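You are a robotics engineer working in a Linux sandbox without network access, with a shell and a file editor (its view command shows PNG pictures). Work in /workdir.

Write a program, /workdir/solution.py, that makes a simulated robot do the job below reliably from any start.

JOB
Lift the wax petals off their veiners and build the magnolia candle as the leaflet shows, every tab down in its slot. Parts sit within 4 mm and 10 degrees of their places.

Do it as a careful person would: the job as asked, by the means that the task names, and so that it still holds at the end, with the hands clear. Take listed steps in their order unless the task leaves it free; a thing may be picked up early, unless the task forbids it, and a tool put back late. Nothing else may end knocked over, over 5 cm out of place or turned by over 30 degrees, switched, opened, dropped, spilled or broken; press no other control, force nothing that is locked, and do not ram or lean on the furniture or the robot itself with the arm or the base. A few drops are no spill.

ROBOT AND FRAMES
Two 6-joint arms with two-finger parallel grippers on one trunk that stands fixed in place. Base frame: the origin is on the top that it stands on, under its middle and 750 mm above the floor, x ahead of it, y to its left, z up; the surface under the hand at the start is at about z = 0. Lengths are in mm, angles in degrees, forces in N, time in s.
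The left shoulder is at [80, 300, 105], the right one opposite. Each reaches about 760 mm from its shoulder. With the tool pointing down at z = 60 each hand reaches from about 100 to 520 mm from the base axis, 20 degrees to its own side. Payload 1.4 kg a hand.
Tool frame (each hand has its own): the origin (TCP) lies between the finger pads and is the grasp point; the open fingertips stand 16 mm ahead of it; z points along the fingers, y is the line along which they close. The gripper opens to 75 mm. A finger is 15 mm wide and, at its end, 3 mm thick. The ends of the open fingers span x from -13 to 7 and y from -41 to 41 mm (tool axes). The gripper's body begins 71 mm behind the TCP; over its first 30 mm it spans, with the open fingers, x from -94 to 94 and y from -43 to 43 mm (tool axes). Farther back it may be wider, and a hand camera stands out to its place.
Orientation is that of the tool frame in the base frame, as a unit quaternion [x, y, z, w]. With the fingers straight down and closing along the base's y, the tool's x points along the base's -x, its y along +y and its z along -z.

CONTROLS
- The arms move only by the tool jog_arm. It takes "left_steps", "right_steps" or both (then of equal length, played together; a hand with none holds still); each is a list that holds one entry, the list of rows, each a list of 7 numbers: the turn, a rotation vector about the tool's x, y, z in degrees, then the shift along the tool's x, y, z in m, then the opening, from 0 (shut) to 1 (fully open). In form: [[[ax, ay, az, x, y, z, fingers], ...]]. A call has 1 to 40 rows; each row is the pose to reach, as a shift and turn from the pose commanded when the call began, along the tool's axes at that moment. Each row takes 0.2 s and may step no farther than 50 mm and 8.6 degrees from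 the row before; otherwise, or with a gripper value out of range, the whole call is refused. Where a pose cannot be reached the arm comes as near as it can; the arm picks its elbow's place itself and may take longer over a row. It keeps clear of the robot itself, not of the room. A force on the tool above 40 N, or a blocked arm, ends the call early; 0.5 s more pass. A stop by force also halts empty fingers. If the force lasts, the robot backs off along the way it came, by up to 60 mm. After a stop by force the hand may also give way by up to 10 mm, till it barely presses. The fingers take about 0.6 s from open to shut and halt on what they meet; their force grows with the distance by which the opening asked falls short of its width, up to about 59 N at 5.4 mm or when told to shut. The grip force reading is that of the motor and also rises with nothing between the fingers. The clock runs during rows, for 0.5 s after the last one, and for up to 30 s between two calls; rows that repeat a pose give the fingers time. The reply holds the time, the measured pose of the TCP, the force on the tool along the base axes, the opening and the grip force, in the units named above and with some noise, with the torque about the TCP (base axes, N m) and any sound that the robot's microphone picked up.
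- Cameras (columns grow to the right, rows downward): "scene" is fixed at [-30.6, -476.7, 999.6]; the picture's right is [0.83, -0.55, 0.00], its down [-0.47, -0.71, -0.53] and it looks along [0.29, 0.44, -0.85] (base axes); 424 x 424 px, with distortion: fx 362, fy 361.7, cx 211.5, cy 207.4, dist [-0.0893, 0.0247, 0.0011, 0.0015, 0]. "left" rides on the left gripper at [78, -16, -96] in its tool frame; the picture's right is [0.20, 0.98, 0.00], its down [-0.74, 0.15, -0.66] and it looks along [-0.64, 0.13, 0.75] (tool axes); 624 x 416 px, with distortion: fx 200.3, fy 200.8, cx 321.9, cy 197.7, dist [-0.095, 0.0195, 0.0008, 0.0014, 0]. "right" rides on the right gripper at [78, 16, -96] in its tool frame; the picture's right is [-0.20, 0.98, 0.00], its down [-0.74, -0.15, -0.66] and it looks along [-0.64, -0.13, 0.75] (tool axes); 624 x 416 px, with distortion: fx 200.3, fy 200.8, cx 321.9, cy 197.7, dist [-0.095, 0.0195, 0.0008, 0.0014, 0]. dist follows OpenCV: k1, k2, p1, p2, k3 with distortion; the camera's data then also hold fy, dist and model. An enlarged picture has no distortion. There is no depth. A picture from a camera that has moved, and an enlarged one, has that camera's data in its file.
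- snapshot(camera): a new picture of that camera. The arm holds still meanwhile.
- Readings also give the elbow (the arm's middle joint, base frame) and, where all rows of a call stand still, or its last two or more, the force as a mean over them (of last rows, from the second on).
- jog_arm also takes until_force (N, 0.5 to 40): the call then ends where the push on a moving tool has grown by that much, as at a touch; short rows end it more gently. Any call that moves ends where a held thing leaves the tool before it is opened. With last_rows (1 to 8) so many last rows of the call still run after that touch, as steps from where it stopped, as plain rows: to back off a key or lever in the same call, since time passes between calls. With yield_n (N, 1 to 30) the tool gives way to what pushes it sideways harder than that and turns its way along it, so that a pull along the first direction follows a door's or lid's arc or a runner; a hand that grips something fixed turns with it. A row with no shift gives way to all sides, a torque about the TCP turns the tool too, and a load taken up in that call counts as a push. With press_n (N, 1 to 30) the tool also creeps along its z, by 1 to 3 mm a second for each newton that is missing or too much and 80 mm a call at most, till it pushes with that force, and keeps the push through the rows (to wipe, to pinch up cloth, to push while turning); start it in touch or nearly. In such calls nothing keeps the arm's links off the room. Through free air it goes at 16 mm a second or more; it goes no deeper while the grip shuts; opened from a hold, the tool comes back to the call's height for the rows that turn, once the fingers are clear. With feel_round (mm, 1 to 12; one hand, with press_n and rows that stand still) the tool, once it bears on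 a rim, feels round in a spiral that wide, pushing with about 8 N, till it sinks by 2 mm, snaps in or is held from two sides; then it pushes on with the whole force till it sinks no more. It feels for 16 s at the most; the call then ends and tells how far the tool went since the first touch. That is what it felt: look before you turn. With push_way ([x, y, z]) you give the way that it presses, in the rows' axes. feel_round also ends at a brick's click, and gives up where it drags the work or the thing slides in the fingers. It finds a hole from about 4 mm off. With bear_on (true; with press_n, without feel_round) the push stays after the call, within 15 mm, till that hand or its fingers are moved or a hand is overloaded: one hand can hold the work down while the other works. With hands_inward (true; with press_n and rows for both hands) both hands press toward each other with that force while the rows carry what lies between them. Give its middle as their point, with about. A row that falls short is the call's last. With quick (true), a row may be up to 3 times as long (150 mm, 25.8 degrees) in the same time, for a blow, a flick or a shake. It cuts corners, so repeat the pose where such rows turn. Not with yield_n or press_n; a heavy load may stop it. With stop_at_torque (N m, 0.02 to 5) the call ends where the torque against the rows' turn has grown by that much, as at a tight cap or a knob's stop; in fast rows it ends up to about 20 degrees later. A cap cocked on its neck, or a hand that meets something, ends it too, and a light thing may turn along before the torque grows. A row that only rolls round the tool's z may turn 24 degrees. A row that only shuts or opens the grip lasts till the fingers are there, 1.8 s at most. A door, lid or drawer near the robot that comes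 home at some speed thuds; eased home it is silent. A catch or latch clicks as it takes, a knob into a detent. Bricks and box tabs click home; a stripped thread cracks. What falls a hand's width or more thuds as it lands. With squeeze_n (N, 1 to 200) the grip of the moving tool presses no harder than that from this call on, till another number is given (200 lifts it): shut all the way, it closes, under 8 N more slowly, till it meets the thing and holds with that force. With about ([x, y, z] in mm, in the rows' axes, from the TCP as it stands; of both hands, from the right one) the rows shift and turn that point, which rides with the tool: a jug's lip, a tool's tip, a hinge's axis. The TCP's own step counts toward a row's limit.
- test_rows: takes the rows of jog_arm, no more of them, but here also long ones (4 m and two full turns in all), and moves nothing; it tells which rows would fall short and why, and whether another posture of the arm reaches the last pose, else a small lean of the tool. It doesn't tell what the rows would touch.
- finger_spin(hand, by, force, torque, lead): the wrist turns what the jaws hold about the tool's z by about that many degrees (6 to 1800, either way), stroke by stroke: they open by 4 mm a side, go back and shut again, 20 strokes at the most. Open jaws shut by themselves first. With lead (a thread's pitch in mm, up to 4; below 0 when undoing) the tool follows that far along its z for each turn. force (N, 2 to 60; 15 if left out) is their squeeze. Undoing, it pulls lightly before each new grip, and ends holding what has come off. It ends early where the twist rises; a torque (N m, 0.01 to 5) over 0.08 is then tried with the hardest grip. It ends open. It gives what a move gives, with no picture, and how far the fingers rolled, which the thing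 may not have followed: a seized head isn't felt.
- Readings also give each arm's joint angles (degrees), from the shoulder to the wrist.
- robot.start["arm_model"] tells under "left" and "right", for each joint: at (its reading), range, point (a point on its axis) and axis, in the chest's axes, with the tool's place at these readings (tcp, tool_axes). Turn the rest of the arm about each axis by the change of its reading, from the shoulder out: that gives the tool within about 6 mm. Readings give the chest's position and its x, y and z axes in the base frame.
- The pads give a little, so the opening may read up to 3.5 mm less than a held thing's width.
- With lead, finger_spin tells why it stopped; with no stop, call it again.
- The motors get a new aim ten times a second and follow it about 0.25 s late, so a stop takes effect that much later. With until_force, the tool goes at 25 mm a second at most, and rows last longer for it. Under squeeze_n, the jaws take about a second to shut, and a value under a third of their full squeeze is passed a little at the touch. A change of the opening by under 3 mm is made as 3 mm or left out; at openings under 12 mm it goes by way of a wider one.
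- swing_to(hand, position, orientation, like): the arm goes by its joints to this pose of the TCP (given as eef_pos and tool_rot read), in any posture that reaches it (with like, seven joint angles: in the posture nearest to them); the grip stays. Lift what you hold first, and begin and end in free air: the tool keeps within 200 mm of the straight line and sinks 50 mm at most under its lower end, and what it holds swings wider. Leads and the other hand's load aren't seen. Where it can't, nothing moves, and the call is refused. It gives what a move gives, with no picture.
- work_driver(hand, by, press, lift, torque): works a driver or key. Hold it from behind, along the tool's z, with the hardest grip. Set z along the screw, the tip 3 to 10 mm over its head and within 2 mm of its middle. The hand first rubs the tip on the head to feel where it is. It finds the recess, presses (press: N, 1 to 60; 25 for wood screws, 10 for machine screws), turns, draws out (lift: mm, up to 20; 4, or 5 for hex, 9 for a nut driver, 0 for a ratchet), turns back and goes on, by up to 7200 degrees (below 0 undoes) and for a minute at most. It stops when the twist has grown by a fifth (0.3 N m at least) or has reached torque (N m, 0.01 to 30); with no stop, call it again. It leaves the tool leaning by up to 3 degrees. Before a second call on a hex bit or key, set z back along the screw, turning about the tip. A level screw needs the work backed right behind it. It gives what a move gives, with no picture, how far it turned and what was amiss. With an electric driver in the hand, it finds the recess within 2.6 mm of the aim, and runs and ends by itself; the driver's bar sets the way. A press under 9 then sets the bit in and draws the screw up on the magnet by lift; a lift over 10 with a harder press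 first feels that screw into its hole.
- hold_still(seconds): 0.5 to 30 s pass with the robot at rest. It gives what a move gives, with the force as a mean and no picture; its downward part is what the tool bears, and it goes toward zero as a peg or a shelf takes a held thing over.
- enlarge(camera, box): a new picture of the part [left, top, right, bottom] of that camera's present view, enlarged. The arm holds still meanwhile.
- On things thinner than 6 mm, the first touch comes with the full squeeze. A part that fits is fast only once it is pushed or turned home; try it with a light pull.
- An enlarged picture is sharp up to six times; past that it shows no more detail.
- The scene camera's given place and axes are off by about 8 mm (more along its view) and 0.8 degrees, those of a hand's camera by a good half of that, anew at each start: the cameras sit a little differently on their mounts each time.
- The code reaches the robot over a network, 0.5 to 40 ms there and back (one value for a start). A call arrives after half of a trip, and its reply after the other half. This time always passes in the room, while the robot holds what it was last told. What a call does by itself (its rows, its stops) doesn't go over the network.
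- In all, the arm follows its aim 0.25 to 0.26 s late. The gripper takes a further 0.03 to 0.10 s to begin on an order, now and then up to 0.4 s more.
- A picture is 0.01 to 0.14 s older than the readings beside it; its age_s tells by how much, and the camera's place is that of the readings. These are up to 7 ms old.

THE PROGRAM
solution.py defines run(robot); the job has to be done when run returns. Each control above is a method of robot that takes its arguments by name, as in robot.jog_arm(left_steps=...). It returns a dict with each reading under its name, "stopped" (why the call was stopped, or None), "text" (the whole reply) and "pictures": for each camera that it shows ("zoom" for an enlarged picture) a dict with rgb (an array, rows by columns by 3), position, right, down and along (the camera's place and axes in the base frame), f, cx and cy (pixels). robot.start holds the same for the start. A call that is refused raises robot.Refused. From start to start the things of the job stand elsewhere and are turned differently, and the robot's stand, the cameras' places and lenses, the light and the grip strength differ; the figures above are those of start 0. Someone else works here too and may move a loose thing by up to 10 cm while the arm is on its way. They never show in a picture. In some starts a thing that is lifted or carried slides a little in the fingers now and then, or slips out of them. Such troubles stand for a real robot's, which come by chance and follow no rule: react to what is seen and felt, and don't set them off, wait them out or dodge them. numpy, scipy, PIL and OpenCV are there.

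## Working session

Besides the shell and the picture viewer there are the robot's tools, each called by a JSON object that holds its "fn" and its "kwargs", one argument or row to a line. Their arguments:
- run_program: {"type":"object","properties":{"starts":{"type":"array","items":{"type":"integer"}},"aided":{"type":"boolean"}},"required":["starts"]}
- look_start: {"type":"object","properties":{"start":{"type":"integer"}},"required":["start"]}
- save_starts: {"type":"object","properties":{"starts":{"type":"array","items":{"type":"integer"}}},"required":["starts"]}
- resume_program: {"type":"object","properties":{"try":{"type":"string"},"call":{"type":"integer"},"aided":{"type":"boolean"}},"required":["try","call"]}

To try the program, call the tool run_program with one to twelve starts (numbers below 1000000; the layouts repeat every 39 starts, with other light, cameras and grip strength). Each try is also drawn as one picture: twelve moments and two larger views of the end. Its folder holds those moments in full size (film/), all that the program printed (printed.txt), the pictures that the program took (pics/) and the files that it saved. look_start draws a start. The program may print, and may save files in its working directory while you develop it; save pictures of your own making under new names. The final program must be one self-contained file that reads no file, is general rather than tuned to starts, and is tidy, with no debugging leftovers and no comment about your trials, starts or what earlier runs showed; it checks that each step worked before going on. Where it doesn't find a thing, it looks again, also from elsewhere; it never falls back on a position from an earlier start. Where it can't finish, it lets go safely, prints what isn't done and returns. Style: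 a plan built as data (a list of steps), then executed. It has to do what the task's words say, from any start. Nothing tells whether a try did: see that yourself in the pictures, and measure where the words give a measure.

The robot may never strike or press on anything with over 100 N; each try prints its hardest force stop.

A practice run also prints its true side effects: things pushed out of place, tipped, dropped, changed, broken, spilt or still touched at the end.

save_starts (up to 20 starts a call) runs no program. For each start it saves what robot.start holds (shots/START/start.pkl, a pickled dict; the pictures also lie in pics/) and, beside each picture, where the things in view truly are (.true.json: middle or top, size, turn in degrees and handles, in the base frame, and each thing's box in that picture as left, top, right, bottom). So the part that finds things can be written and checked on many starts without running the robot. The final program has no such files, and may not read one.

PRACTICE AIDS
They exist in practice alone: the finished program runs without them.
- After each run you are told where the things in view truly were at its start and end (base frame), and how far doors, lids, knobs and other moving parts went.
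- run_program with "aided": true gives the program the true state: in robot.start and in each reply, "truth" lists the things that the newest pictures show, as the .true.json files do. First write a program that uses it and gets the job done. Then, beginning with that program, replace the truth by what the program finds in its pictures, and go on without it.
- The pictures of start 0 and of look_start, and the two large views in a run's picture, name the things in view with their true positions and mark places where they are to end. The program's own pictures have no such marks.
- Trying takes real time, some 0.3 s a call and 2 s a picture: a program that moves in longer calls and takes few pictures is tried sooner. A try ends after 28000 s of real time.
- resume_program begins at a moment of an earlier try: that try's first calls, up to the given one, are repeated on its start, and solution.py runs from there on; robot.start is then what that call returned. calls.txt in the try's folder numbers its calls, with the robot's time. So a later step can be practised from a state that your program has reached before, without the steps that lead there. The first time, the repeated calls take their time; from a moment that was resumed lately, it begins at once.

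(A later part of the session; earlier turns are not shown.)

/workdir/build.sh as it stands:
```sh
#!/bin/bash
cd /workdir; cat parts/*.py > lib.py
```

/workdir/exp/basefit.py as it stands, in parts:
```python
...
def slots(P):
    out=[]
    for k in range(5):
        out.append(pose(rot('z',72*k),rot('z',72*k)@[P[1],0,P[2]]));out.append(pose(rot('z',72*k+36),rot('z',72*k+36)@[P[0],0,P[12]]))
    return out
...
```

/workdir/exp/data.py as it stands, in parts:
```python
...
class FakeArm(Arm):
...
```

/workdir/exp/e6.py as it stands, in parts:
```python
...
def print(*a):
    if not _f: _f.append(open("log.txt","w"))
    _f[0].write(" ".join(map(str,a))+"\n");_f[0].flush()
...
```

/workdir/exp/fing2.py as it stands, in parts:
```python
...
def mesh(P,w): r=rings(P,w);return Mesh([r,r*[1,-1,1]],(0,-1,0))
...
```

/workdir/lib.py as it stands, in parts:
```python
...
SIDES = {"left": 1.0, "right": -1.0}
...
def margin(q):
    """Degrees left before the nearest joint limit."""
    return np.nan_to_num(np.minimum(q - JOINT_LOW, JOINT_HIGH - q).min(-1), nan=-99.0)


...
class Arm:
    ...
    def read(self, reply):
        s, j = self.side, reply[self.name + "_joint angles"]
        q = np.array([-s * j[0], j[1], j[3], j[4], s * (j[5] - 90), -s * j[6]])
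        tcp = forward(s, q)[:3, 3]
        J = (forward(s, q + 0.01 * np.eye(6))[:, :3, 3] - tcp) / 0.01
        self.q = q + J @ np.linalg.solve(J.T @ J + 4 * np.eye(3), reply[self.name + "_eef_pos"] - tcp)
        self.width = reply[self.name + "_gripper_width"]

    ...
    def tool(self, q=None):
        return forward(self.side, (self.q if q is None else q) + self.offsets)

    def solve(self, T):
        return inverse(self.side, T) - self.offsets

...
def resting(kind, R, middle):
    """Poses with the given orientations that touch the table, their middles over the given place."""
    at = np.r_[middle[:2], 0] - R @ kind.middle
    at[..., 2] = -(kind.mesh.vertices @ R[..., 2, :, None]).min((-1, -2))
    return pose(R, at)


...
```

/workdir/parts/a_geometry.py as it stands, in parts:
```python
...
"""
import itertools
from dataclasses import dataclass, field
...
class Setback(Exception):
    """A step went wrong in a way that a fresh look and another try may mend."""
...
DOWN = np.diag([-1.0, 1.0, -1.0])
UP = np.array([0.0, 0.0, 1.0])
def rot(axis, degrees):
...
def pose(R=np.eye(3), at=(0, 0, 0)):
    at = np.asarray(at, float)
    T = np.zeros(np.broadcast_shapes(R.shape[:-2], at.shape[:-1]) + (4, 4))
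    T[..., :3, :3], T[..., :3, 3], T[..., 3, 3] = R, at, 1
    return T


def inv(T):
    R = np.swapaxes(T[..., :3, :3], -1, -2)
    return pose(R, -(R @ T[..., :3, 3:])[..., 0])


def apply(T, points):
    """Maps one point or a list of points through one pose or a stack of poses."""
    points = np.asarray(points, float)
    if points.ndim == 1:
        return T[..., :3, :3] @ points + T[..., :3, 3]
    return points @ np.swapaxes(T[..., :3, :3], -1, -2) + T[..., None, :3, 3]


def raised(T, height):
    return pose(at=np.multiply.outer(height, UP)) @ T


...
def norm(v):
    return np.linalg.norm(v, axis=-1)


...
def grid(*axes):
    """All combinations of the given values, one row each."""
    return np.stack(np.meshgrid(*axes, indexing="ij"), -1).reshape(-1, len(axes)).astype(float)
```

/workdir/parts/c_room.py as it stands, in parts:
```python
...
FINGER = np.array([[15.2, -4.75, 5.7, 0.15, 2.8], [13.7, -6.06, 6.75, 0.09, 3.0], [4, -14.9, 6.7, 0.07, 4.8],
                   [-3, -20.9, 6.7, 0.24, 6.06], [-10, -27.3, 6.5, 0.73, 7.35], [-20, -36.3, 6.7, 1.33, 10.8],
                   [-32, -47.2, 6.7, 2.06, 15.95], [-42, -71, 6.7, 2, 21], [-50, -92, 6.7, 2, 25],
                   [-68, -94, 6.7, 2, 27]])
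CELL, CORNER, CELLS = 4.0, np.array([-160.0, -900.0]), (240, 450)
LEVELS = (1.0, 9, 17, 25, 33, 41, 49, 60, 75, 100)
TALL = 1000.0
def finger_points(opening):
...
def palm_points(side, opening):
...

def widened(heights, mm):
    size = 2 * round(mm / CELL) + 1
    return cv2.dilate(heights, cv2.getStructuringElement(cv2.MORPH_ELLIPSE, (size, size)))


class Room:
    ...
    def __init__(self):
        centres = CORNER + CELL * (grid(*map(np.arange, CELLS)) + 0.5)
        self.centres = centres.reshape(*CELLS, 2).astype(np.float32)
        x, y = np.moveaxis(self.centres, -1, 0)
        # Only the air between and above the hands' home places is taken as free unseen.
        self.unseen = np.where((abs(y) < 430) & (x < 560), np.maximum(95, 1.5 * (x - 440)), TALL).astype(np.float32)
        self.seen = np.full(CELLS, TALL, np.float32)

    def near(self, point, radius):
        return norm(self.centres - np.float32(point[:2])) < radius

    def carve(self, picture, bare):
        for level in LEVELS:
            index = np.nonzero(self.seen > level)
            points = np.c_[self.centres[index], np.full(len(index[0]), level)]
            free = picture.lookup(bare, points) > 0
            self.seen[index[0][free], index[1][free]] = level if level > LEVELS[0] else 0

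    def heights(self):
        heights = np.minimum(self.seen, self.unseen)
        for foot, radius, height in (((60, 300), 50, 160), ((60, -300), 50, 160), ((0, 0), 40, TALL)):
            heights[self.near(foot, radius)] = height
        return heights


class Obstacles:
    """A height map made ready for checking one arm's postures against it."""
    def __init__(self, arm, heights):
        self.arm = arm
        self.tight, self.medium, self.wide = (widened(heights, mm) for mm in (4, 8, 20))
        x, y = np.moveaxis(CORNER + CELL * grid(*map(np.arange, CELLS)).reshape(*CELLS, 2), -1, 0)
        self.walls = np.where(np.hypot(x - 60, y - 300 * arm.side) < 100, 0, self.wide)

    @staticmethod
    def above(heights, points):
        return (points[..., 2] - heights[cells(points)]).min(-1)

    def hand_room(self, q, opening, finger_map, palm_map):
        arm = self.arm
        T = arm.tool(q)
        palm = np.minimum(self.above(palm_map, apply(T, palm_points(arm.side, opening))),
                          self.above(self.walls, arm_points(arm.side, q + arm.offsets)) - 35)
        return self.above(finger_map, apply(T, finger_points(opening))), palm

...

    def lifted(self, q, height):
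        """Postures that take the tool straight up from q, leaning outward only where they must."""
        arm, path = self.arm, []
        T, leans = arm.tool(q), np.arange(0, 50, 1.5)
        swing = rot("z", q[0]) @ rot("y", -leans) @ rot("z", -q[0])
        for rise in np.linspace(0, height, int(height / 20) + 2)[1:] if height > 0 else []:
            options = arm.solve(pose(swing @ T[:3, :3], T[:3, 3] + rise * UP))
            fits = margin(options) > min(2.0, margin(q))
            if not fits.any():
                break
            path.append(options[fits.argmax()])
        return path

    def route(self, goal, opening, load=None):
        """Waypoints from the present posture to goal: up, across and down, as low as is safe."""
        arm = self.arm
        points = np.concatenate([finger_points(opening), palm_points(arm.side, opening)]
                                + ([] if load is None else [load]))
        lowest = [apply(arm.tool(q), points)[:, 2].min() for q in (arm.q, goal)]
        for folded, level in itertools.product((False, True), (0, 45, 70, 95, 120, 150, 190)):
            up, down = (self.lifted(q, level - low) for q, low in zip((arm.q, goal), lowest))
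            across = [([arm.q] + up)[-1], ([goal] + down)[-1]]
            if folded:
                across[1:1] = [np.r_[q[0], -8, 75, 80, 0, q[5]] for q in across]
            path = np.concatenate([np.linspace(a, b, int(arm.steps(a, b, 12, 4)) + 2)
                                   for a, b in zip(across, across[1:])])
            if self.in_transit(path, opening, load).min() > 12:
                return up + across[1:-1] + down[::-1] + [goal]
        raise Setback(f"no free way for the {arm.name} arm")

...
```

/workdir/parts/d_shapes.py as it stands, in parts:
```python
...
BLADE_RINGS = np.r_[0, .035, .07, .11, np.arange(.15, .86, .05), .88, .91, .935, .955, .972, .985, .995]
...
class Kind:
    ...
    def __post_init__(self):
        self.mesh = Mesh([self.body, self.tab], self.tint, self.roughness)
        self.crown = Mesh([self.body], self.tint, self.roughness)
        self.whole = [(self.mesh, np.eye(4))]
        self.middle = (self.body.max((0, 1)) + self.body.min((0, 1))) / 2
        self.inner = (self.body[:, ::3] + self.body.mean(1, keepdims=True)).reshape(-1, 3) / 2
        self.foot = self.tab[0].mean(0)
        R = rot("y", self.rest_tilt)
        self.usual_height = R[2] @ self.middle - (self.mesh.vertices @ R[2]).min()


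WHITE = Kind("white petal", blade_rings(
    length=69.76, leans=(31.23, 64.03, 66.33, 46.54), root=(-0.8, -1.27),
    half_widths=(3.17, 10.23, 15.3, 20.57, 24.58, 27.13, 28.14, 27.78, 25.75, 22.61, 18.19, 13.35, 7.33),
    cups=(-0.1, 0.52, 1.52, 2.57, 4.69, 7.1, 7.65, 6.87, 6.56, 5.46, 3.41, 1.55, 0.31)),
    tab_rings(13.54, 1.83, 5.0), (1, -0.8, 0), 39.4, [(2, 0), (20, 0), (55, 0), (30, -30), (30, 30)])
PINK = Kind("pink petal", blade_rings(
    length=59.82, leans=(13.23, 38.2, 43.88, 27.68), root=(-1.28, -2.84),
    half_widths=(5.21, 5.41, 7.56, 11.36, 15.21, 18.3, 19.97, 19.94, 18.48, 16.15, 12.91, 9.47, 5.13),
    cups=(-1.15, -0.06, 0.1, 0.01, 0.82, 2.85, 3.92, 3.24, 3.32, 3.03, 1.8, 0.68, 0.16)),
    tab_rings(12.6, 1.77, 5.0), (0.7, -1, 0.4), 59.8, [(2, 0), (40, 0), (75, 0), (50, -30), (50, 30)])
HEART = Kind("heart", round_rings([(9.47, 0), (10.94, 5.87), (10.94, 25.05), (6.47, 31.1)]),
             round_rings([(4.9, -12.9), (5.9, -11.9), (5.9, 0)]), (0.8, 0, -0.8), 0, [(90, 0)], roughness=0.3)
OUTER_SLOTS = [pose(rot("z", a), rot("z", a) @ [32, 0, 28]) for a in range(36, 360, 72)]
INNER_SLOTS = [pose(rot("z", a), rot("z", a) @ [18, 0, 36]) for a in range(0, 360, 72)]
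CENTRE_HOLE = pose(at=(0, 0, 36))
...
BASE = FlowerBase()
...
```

View /workdir/v/a.png

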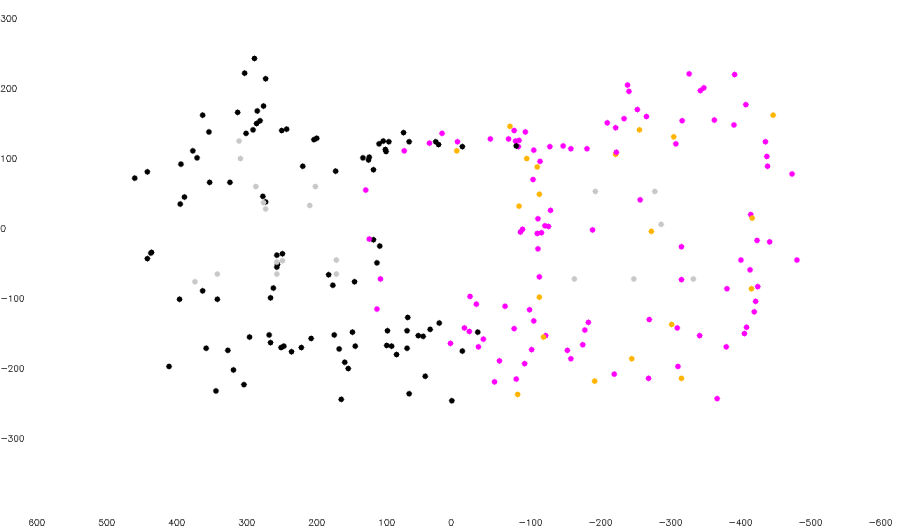

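```bash
cd /workdir; cat > parts/g_planning.py <<'E'


# ---------------------------------------------------------------- grasps and moves

FINGER_TIP = FINGER[0, 0]
SLOT_DEPTH = 14.0
SLOTS = {WHITE: OUTER_SLOTS, HEART: [CENTRE_HOLE], PINK: INNER_SLOTS}     # in the order of building
SPINS = {WHITE: np.eye(4)[None], PINK: np.eye(4)[None], HEART: pose(rot("z", np.arange(0, 360, 20)))}
TIP_AIR = 0.8       # left between the fingertips and the table


def seat_of(kind, slot):
    """The pose, on the base, of a part whose tab is down in that slot."""
    return SLOTS[kind][slot] @ pose(at=-kind.foot - SLOT_DEPTH * UP)


@dataclass(eq=False)
class Grasp:
    pose: np.ndarray    # the tool in the part's frame
    width: float        # of the part between the pads
    opening: float      # on the way in
    give: float         # how much higher it may be taken to spare the table
    cost: float
    for_slots: bool = True


def tool_at(point, R, depth):
    return pose(R, point - R @ [0.5, 0, FINGER_TIP - depth])


def rim_grasps(kind, along, depth, leans, **sizes):
    """Across the blade by its two rims, with the camera over the tab or over the tip."""
    rim = kind.body[:, 8:10].mean(1)
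    point = np.array([np.interp(along, BLADE_RINGS, rim[:, 0]), 0, np.interp(along, BLADE_RINGS, rim[:, 2])])
    return [Grasp(tool_at(point, rot("y", -lean) @ DOWN @ rot("z", spin), depth), cost=abs(lean) / 200, **sizes)
            for lean in leans for spin in (0, 180)]


def tab_grasps(kind, height):
    """By the tab, to draw a petal whose rims are hemmed in out into the open."""
    R = rot("y", kind.rest_tilt)
    point = height * UP
    depth = R[2] @ point - (kind.mesh.vertices @ R[2]).min() - TIP_AIR
    grasps = []
    for (lean, spin), roll in itertools.product([(0, 180), (-15, 180), (-30, 180), (-28, 0)], (-20, 0, 20)):
        level = rot("y", lean) @ DOWN @ rot("z", spin)
        corner = [6.7 if spin else -5.0, 0, FINGER_TIP]
        at = [depth * np.tan(np.radians(-lean - (0 if spin else 40))).clip(max=0), 0, -depth] - level @ corner
        at[2] += max(0, -depth - apply(pose(level, at), [-corner[0], 0, FINGER_TIP])[2])
        grasps.append(Grasp(pose(R.T @ rot("x", roll), point) @ pose(level, at), 10, 19, 5, 1.5 + abs(roll) / 80, False))
    return grasps


GRASPS = {
    WHITE: rim_grasps(WHITE, 0.61, 7, range(-8, 50, 8), width=54.5, opening=66, give=3.5) + tab_grasps(WHITE, -2.5),
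    PINK: rim_grasps(PINK, 0.75, 5, range(-8, 66, 6), width=38, opening=48, give=1.8) + tab_grasps(PINK, 0),
    HEART: [Grasp(tool_at(17 * UP, rot("y", lean) @ DOWN, 9), 21, 38, 4, abs(lean) / 40) for lean in range(-45, 50, 15)]}


def hand_distance(points, width):
    """Least distance from the hand to points in the tool frame; below zero if one is inside it."""
    x, y, z = np.moveaxis(points, -1, 0)
    back, front, inner, outer = (np.interp(-z, -FINGER[:, 0], column) for column in FINGER[:, 1:].T)
    y = abs(y) - width / 2
    finger = np.stack([np.maximum(0.76 * (back - x), x - front), np.maximum(inner - y, y - outer), z - FINGER_TIP], -1)
    palm = np.stack([abs(x) - 100, y - 30, z + 66], -1)
    return np.minimum(*(norm(np.maximum(d, 0)) + np.minimum(d.max(-1), 0) for d in (finger, palm))).min(-1)


def slot_clearances(kind, grip, width):
    """The hand's distance at a slot from the earlier layers, then from a part in each next slot round."""
    layers = list(SLOTS)[:list(SLOTS).index(kind)]
    below = [apply(seat_of(k, s), k.skin) for k in layers for s in range(len(SLOTS[k]))]
    groups = [np.concatenate([BASE.vertices] + below)]
    groups += [apply(seat_of(kind, s), kind.skin) for s in range(1, len(SLOTS[kind]))]
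    view = inv(seat_of(kind, 0) @ grip)
    return np.array([hand_distance(apply(view, points), width) for points in groups])


@functools.cache
def clearances_of(kind):
    return np.array([slot_clearances(kind, grasp.pose, grasp.width + 5) - 99 * (not grasp.for_slots)
                     for grasp in GRASPS[kind]])


def crowding(clearances, slot, taken):
    """Cost of working at a slot while those in the set taken are filled."""
    count = clearances.shape[-1]
    least = clearances[..., [0] + [(s - slot) % count for s in taken if s != slot]].min(-1)
    return np.where(least > 0.5, np.exp(-(least.clip(0.5) - 2) / 1.5), np.inf)


def above_table(T, grasp, floor=0.0):
    """How far the tool must be raised for its open fingertips to clear the table."""
    return np.maximum(floor + TIP_AIR - apply(T, finger_points(grasp.opening)[:16])[..., 2].min(-1), 0)


def posture_cost(obstacles, tools, opening, rise, on_table):
    """Cost of holding the tool at each pose and rise mm over it; infinite where it can't be done."""
    arm = obstacles.arm
    q = arm.solve(tools)
    free = np.minimum(margin(q), margin(arm.solve(raised(tools, rise))))
    cost, can = np.full(free.shape, np.inf), free > 1.5
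    reach = norm(tools[can][:, :2, 3] - [60, 300 * arm.side])
    total = np.exp(-(free[can] - 2) / 4) + np.maximum(reach - 430, 0) / 200
    fingers, palm = obstacles.hand_room(q[can], opening, obstacles.heights, obstacles.medium)
    total += 0.4 * np.maximum(8 - palm, 0) + np.where(palm < 3, 3, 0)
    if on_table:
        points = apply(tools[can], finger_points(opening))
        near = [obstacles.above(heights, points) for heights in (obstacles.tight, obstacles.medium)]
        total += sum(weight * np.clip(-air, 0, 15) for weight, air in zip((0.5, 0.12, 0.03), [fingers] + near))
    cost[can] = np.where(total < 25, total, np.inf)
    return cost


def table_cost(obstacles, kind, poses, grasp):
    """Cost of a grasp on a part at each pose, and the turn about its own axis that gives it."""
    tools = poses[:, None] @ SPINS[kind] @ grasp.pose
    lift = above_table(tools, grasp, np.minimum(apply(poses, kind.mesh.vertices)[..., 2].min(-1), 3)[:, None])
    cost = posture_cost(obstacles, raised(tools, lift), grasp.opening, 25, True)
    cost += np.where(lift > grasp.give, np.inf, 0.5 * (lift / grasp.give) ** 2)
    return cost.min(1), cost.argmin(1)


def slot_cost(obstacles, kind, base, grasp):
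    """Cost of a grasp at each slot, apart from crowding, and the turn that gives it."""
    seats = base @ np.array([seat_of(kind, s) for s in range(len(SLOTS[kind]))])
    cost = posture_cost(obstacles, seats[:, None] @ SPINS[kind] @ grasp.pose, grasp.width + 5, 32, False)
    return cost.min(1), cost.argmin(1)


class Planner:
    """Finds the cheapest chain of moves that fills a kind's slots. A part that can't go straight to a slot
    is set down on the table, or stood in another slot, and taken anew. A move costs 1 and more for its risks."""

    def __init__(self, kind, base, rests, table_maps, flower_maps):
        self.kind, self.base, self.rests = kind, base, rests
        self.table_maps, self.flower_maps = table_maps, flower_maps
        self.grasps, self.slots = GRASPS[kind], range(len(SLOTS[kind]))
        self.at_rest = np.array([[table_cost(m, kind, rests, g)[0] for g in self.grasps] for m in table_maps.values()])
        self.at_slot = np.array([[slot_cost(m, kind, base, g)[0] for g in self.grasps] for m in flower_maps.values()])
        self.taking = 1 + np.array([grasp.cost for grasp in self.grasps])
        self.sets = [frozenset(c) for n in range(len(self.slots), -1, -1) for c in itertools.combinations(self.slots, n)]
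        self.work = {taken: np.stack([self.at_slot[..., s] + crowding(clearances_of(kind), s, taken)
                                      for s in self.slots], -1) for taken in self.sets}
        self.to_finish = {taken: 0.0 if len(taken) == len(self.slots) else 200.0 for taken in self.sets}
        for taken in self.sets[1:] * 4:
            self.to_finish[taken] = min(self.to_finish[taken], self.adding(taken), self.restanding(taken)[0])

    def delivery(self, work, taken):
        """Cost of seating the held part in each slot and finishing from there."""
        return work + [np.inf if s in taken else self.to_finish[taken | {s}] for s in self.slots]

    def adding(self, taken):
        return (self.at_rest.min(-1) + self.taking + self.delivery(self.work[taken], taken).min(-1)).min()

    def restanding(self, taken):
        """(cost, slot, costs by arm and grasp) of the best move of a seated part to another slot."""
        options = [(np.inf, None, None)]
        for slot in taken:
            work = self.work[taken - {slot}]
            onward = np.delete(self.delivery(work, taken - {slot}), slot, -1).min(-1, initial=np.inf)
            costs = work[..., slot] + self.taking + onward
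            options.append((costs.min(), slot, costs))
        return min(options, key=lambda option: option[0])

    def values(self, taken):
        """Cost to finish with a part in each arm and grasp, and with a part on each resting place."""
        in_hand = self.delivery(self.work[taken], taken).min(-1)
        for _ in range(3):
            resting_value = (self.at_rest + (self.taking + in_hand)[..., None]).min((0, 1))
            in_hand = np.minimum(in_hand, (self.at_rest + resting_value).min(-1))
        return in_hand, resting_value

    def destination(self, arm, grasp, taken, penalties):
        """(slot or None, pose) where the part that is held with this grasp should go."""
        to_slots, slot_spins = slot_cost(self.flower_maps[arm], self.kind, self.base, grasp)
        clearances = slot_clearances(self.kind, grasp.pose, grasp.width + 5) - 99 * (not grasp.for_slots)
        to_slots = self.delivery(to_slots + [crowding(clearances, s, taken) + penalties[s] for s in self.slots], taken)
        to_rests, rest_spins = table_cost(self.table_maps[arm], self.kind, self.rests, grasp)
        to_rests += np.minimum(self.values(taken)[1], 400)
        if min(to_slots.min(), to_rests.min()) == np.inf:
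            raise Setback(f"there is nowhere to put the {self.kind.name} as it is held")
        if to_slots.min() <= to_rests.min():
            slot = int(to_slots.argmin())
            return slot, self.base @ seat_of(self.kind, slot) @ SPINS[self.kind][slot_spins[slot]]
        rest = to_rests.argmin()
        return None, self.rests[rest] @ SPINS[self.kind][rest_spins[rest]]
E
python3 - <<'E'
s=open('/workdir/parts/a_geometry.py').read()
s=s.replace("import itertools","import functools\nimport itertools")
open('/workdir/parts/a_geometry.py','w').write(s)
s=open('/workdir/parts/d_shapes.py').read()
s=s.replace('''        self.foot = self.tab[0].mean(0)
''','''        self.foot = self.tab[0].mean(0)
        rings = np.concatenate([np.linspace(a, b, int(norm(b - a).max() / 4) + 1, endpoint=False)
                                for a, b in zip(self.body, self.body[1:])] + [self.body[-1:]])
        self.skin = np.r_[rings, (rings + np.roll(rings, 1, 1)) / 2].reshape(-1, 3)
''')
open('/workdir/parts/d_shapes.py','w').write(s)
s=open('/workdir/parts/c_room.py').read()
s=s.replace('''        self.arm = arm
        self.tight''','''        self.arm, self.heights = arm, heights
        self.tight''').replace('''        x, y = np.moveaxis(CORNER + CELL * grid(*map(np.arange, CELLS)).reshape(*CELLS, 2), -1, 0)
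        self.walls = np.where(np.hypot(x - 60, y - 300 * arm.side) < 100, 0, self.wide)
''','''        self.walls = np.where(disc((60, 300 * arm.side), 100), 0, self.wide)
''').replace('''        centres = CORNER + CELL * (grid(*map(np.arange, CELLS)) + 0.5)
        self.centres = centres.reshape(*CELLS, 2).astype(np.float32)
        x, y = np.moveaxis(self.centres, -1, 0)
''','''        x, y = np.moveaxis(CELL_CENTRES, -1, 0)
''').replace('''    def near(self, point, radius):
        return norm(self.centres - np.float32(point[:2])) < radius

''','').replace("self.centres[index]","CELL_CENTRES[index]").replace("self.near(foot, radius)","disc(foot, radius)").replace('''LEVELS = (''','''CELL_CENTRES = np.float32(CORNER + CELL * (grid(*map(np.arange, CELLS)) + 0.5)).reshape(*CELLS, 2)
LEVELS = (''').replace('''def widened(''','''def disc(point, radius):
    x, y = CELL_CENTRES[:, :1, 0] - point[0], CELL_CENTRES[:1, :, 1] - point[1]
    return x ** 2 + y ** 2 < radius ** 2


def widened(''')
s=s.replace('''    def lifted(self, q, height):
        """Postures that take the tool straight up from q, leaning outward only where they must."""
        arm, path = self.arm, []
        T, leans = arm.tool(q), np.arange(0, 50, 1.5)
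        swing = rot("z", q[0]) @ rot("y", -leans) @ rot("z", -q[0])
        for rise in np.linspace(0, height, int(height / 20) + 2)[1:] if height > 0 else []:
            options = arm.solve(pose(swing @ T[:3, :3], T[:3, 3] + rise * UP))
''','''    def lifted(self, q, height, load=None):
        """Postures that take the hand straight up from q, leaning outward about its lowest point where they must."""
        arm, path = self.arm, []
        T, leans = arm.tool(q), np.arange(0, 50, 1.5)
        points = apply(T, [[0, 0, FINGER[0, 0]]] if load is None else load)
        pivot = points[points[:, 2].argmin()]
        swung = pose(rot("z", q[0]) @ rot("y", -leans) @ rot("z", -q[0]), pivot) @ pose(at=-pivot) @ T
        for rise in np.linspace(0, height, int(height / 20) + 2)[1:] if height > 0 else []:
            options = arm.solve(raised(swung, rise))
''').replace("self.lifted(q, level - low) for","self.lifted(q, level - low, load) for")
open('/workdir/parts/c_room.py','w').write(s)
E
./build.sh; cat > exp/t5.py <<'E'
from data import *
for kind in (WHITE,PINK):
    L=resting(kind,rot('y',kind.rest_tilt),[0,0]);C=clearances_of(kind);print(kind.name,len(kind.skin))
    for g,c in zip(GRASPS[kind],C):
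        T=L@g.pose;B=g.pose[0,0]>0 if g.for_slots else T[0,0]>0
        if not g.for_slots and abs(T[1,2])>.1: continue
        own=hand_distance(apply(inv(g.pose),kind.skin),g.width+ (2 if g.for_slots else 1))
        print('B' if B else 'A','phi %3.0f'%np.degrees(np.arctan2(g.pose[0,2],-g.pose[2,2])),'lift %.1f'%above_table(T,g),'palm %3.0f'%apply(T,palm_points(1,g.opening))[:,2].min(),'own %.1f'%own,np.round(c,1) if g.for_slots else '',end='\n' if B else '   |   ')
A={h:FakeArm(h,np.eye(4)) for h in SIDES}
for B in ([335,45],[335,145],[335,245],[285,-5],[335,-155]):
  for kind in (WHITE,HEART,PINK):
    t0=time.process_time()
    H=np.zeros(CELLS,np.float32);x,y=np.moveaxis(CELL_CENTRES,-1,0);H=np.where((x>B[0]+175)&(abs(y-B[1])<215),np.minimum(1.4*(x-B[0]-170),270),0).astype(np.float32)
    for foot, radius, height in (((60, 300), 50, 160), ((60, -300), 50, 160), ((0, 0), 40, TALL)): H[disc(foot,radius)]=height
    M={a:Obstacles(a,H) for a in A.values()};rests=np.concatenate([resting(kind,rot('z',np.arange(0,360,30))@rot('y',kind.rest_tilt),s) for s in ([180,B[1]],[200,B[1]-100],[200,B[1]+100],[335,B[1]-140],[335,B[1]+140])])
    P=Planner(kind,pose(at=B+[0]),rests,M,M);taken=frozenset();o=[]
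    while len(taken)<len(P.slots) and len(o)<12:
        r=P.restanding(taken)
        if r[0]<P.adding(taken)-.01:
            a,g=np.unravel_index(r[2].argmin(),r[2].shape);taken-={r[1]};d=P.delivery(P.work[taken],taken)[a,g];d[r[1]]=np.inf;s=int(d.argmin());pre='%d>'%r[1]
        else:
            c=(P.at_rest.min(-1)+P.taking)[...,None]+P.delivery(P.work[taken],taken);a,g,s=np.unravel_index(c.argmin(),c.shape);pre=''
        G=P.grasps[g].pose;o.append('%s%d:%s%s%.0f(%.1f)'%(pre,s,'lr'[a],'B' if G[0,0]>0 else 'A',np.degrees(np.arctan2(G[0,2],-G[2,2])),P.work[taken][a,g,s]));taken|={int(s)}
    print(B,kind.name,'%.1f'%P.to_finish[frozenset()],' '.join(o),'%.2fs'%(time.process_time()-t0))
E
python3 exp/t5.py
```

```text
white petal 1260
A phi  -8 lift 0.0 palm -18 own 0.2 [34.1 17.9 79.1 79.1 17.9]   |   B phi  -8 lift 0.0 palm  17 own 0.2 [31.4 14.8 61.9 61.9 14.8]
A phi   0 lift 0.0 palm  -2 own 0.2 [34.2 17.9 69.7 69.7 17.9]   |   B phi   0 lift 0.0 palm  37 own 0.2 [30.2 13.2 61.2 61.2 13.2]
A phi   8 lift 0.0 palm  13 own 0.2 [34.5 17.6 53.9 53.9 17.6]   |   B phi   8 lift 0.0 palm  53 own 0.2 [29.2 11.4 53.6 53.6 11.4]
A phi  16 lift 0.0 palm  28 own 0.2 [35.  16.9 37.5 37.5 16.9]   |   B phi  16 lift 0.0 palm  56 own 0.2 [28.6  9.5 37.1 37.1  9.5]
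A phi  24 lift 0.0 palm  42 own 0.2 [35.2 16.  20.5 20.5 16. ]   |   B phi  24 lift 0.0 palm  59 own 0.2 [28.5  7.8 16.7 16.7  7.8]
A phi  32 lift 0.0 palm  53 own 0.2 [35.2 14.8  3.8  3.8 14.8]   |   B phi  32 lift 0.0 palm  62 own 0.2 [27.6  5.5  1.6  1.6  5.5]
A phi  40 lift 0.0 palm  63 own 0.2 [29.5 13.4 -6.2 -6.2 13.4]   |   B phi  40 lift 0.0 palm  62 own 0.2 [21.5  3.3 -8.8 -8.8  3.3]
A phi  48 lift 0.0 palm  61 own 0.2 [ 16.5  11.8 -15.1 -15.1  11.8]   |   B phi  48 lift 0.0 palm  51 own 0.2 [ 10.1  -0.4 -15.7 -15.7  -0.4]
B phi  39 lift 0.0 palm  58 own 1.0 
B phi  54 lift 0.0 palm  39 own 3.0 
B phi  69 lift 0.0 palm  14 own 2.9 
A phi  67 lift 0.3 palm  51 own 1.2    |   pink petal 936
A phi  -8 lift 1.8 palm -58 own 0.2 [16.7  5.2 46.7 46.7  5.2]   |   B phi  -8 lift 1.5 palm -42 own 0.2 [18.6  4.1 36.9 36.9  4.1]
A phi  -2 lift 1.9 palm -48 own 0.1 [17.4  5.  47.1 47.1  5. ]   |   B phi  -2 lift 1.6 palm -26 own 0.1 [18.8  4.1 36.5 36.5  4.1]
A phi   4 lift 1.8 palm -38 own 0.1 [18.1  5.1 47.5 47.5  5.1]   |   B phi   4 lift 1.6 palm -10 own 0.1 [19.1  3.6 36.4 36.4  3.6]
A phi  10 lift 1.7 palm -27 own 0.1 [18.9  5.2 46.9 46.9  5.2]   |   B phi  10 lift 1.6 palm   6 own 0.1 [19.5  3.1 31.9 31.9  3.1]
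A phi  16 lift 1.7 palm -16 own 0.1 [19.6  5.2 43.6 43.6  5.2]   |   B phi  16 lift 1.6 palm  22 own 0.1 [19.9  2.5 25.5 25.5  2.5]
A phi  22 lift 1.6 palm  -4 own 0.1 [20.2  5.1 35.8 35.8  5.1]   |   B phi  22 lift 1.6 palm  36 own 0.1 [20.3  2.1 18.  18.   2.1]
A phi  28 lift 1.4 palm   8 own 0.1 [20.2  4.9 28.4 28.4  4.9]   |   B phi  28 lift 1.4 palm  48 own 0.1 [18.3  1.3  5.3  5.3  1.3]
A phi  34 lift 1.2 palm  19 own 0.1 [15.   4.5 21.4 21.4  4.5]   |   B phi  34 lift 1.2 palm  51 own -0.1 [10.   0.4 -8.9 -8.9  0.4]
A phi  40 lift 0.9 palm  31 own 0.1 [ 2.3  4.1 14.8 14.8  4.1]   |   B phi  40 lift 0.9 palm  54 own -0.1 [ -1.   -0.7 -10.8 -10.8  -0.7]
A phi  46 lift 0.5 palm  40 own 0.1 [-7.3  3.6  8.9  8.9  3.6]   |   B phi  46 lift 0.5 palm  56 own -0.1 [ -7.9  -0.9 -11.4 -11.4  -0.9]
A phi  52 lift 0.1 palm  48 own 0.1 [-16.6   3.    3.5   3.5   3. ]   |   B phi  52 lift 0.1 palm  57 own -0.1 [-17.1  -1.1 -11.8 -11.8  -1.1]
A phi  58 lift 0.0 palm  56 own 0.1 [-26.2   2.3  -1.1  -1.1   2.3]   |   B phi  58 lift 0.0 palm  58 own -0.1 [-26.7  -3.  -12.  -12.   -3. ]
A phi  64 lift 0.0 palm  58 own 0.1 [-36.7   1.5  -4.8  -4.8   1.5]   |   B phi  64 lift 0.0 palm  53 own -0.1 [-36.7  -5.3 -12.  -12.   -5.3]
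B phi  60 lift 0.0 palm  58 own 0.4 
B phi  75 lift 0.0 palm  39 own 0.4 
B phi  90 lift 0.0 palm  14 own 0.4 
A phi  88 lift 0.3 palm  51 own 0.4    |   [335, 45] white petal 5.3 0:lB0(0.1) 2:lB0(0.0) 1:lB0(0.0) 4:lA16(0.0) 3:rB-8(0.0) 0.17s
[335, 45] heart 1.0 0:lA0(0.0) 0.12s
[335, 45] pink petal 9.5 3:lB16(0.2) 1:rA34(0.2) 1>2:lB-8(0.3) 0:lA34(0.0) 1:rA34(0.4) 4:lA34(0.2) 0.22s
[335, 145] white petal 5.2 2:lB0(0.0) 1:lB0(0.0) 4:lA8(0.0) 0:lA8(0.0) 3:lA8(0.0) 0.16s
[335, 145] heart 1.0 0:lA0(0.0) 0.11s
[335, 145] pink petal 9.1 1:lB16(0.1) 3:lB16(0.2) 2:lB10(1.0) 4:lA34(0.2) 0:lA34(0.2) 0.21s
[335, 245] white petal 5.1 1:lB0(0.0) 0:lA8(0.0) 3:lB0(0.0) 2:lB0(0.0) 4:lA8(0.0) 0.16s
[335, 245] heart 1.0 0:lA0(0.0) 0.11s
[335, 245] pink petal 8.7 1:lB34(0.0) 3:lB10(0.1) 2:lB10(0.7) 4:lA34(0.2) 0:lA34(0.2) 0.21s
[285, -5] white petal 5.2 0:lB0(0.0) 2:rB0(0.0) 3:rB0(0.0) 1:lB0(0.0) 4:rB0(0.0) 0.16s
[285, -5] heart 1.0 0:rA0(0.0) 0.12s
[285, -5] pink petal 7.8 3:lB34(0.1) 0:lA34(0.0) 4:lA34(0.2) 1:rA34(0.2) 2:rA28(0.3) 0.21s
[335, -155] white petal 5.2 1:rB0(0.0) 3:rB0(0.0) 2:rB0(0.0) 0:rA8(0.0) 4:rA8(0.0) 0.16s
[335, -155] heart 1.0 0:rA0(0.0) 0.12s
[335, -155] pink petal 9.0 2:rB16(0.2) 4:rB16(0.1) 3:rB10(1.0) 0:rA34(0.2) 1:rA34(0.2) 0.22s
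```

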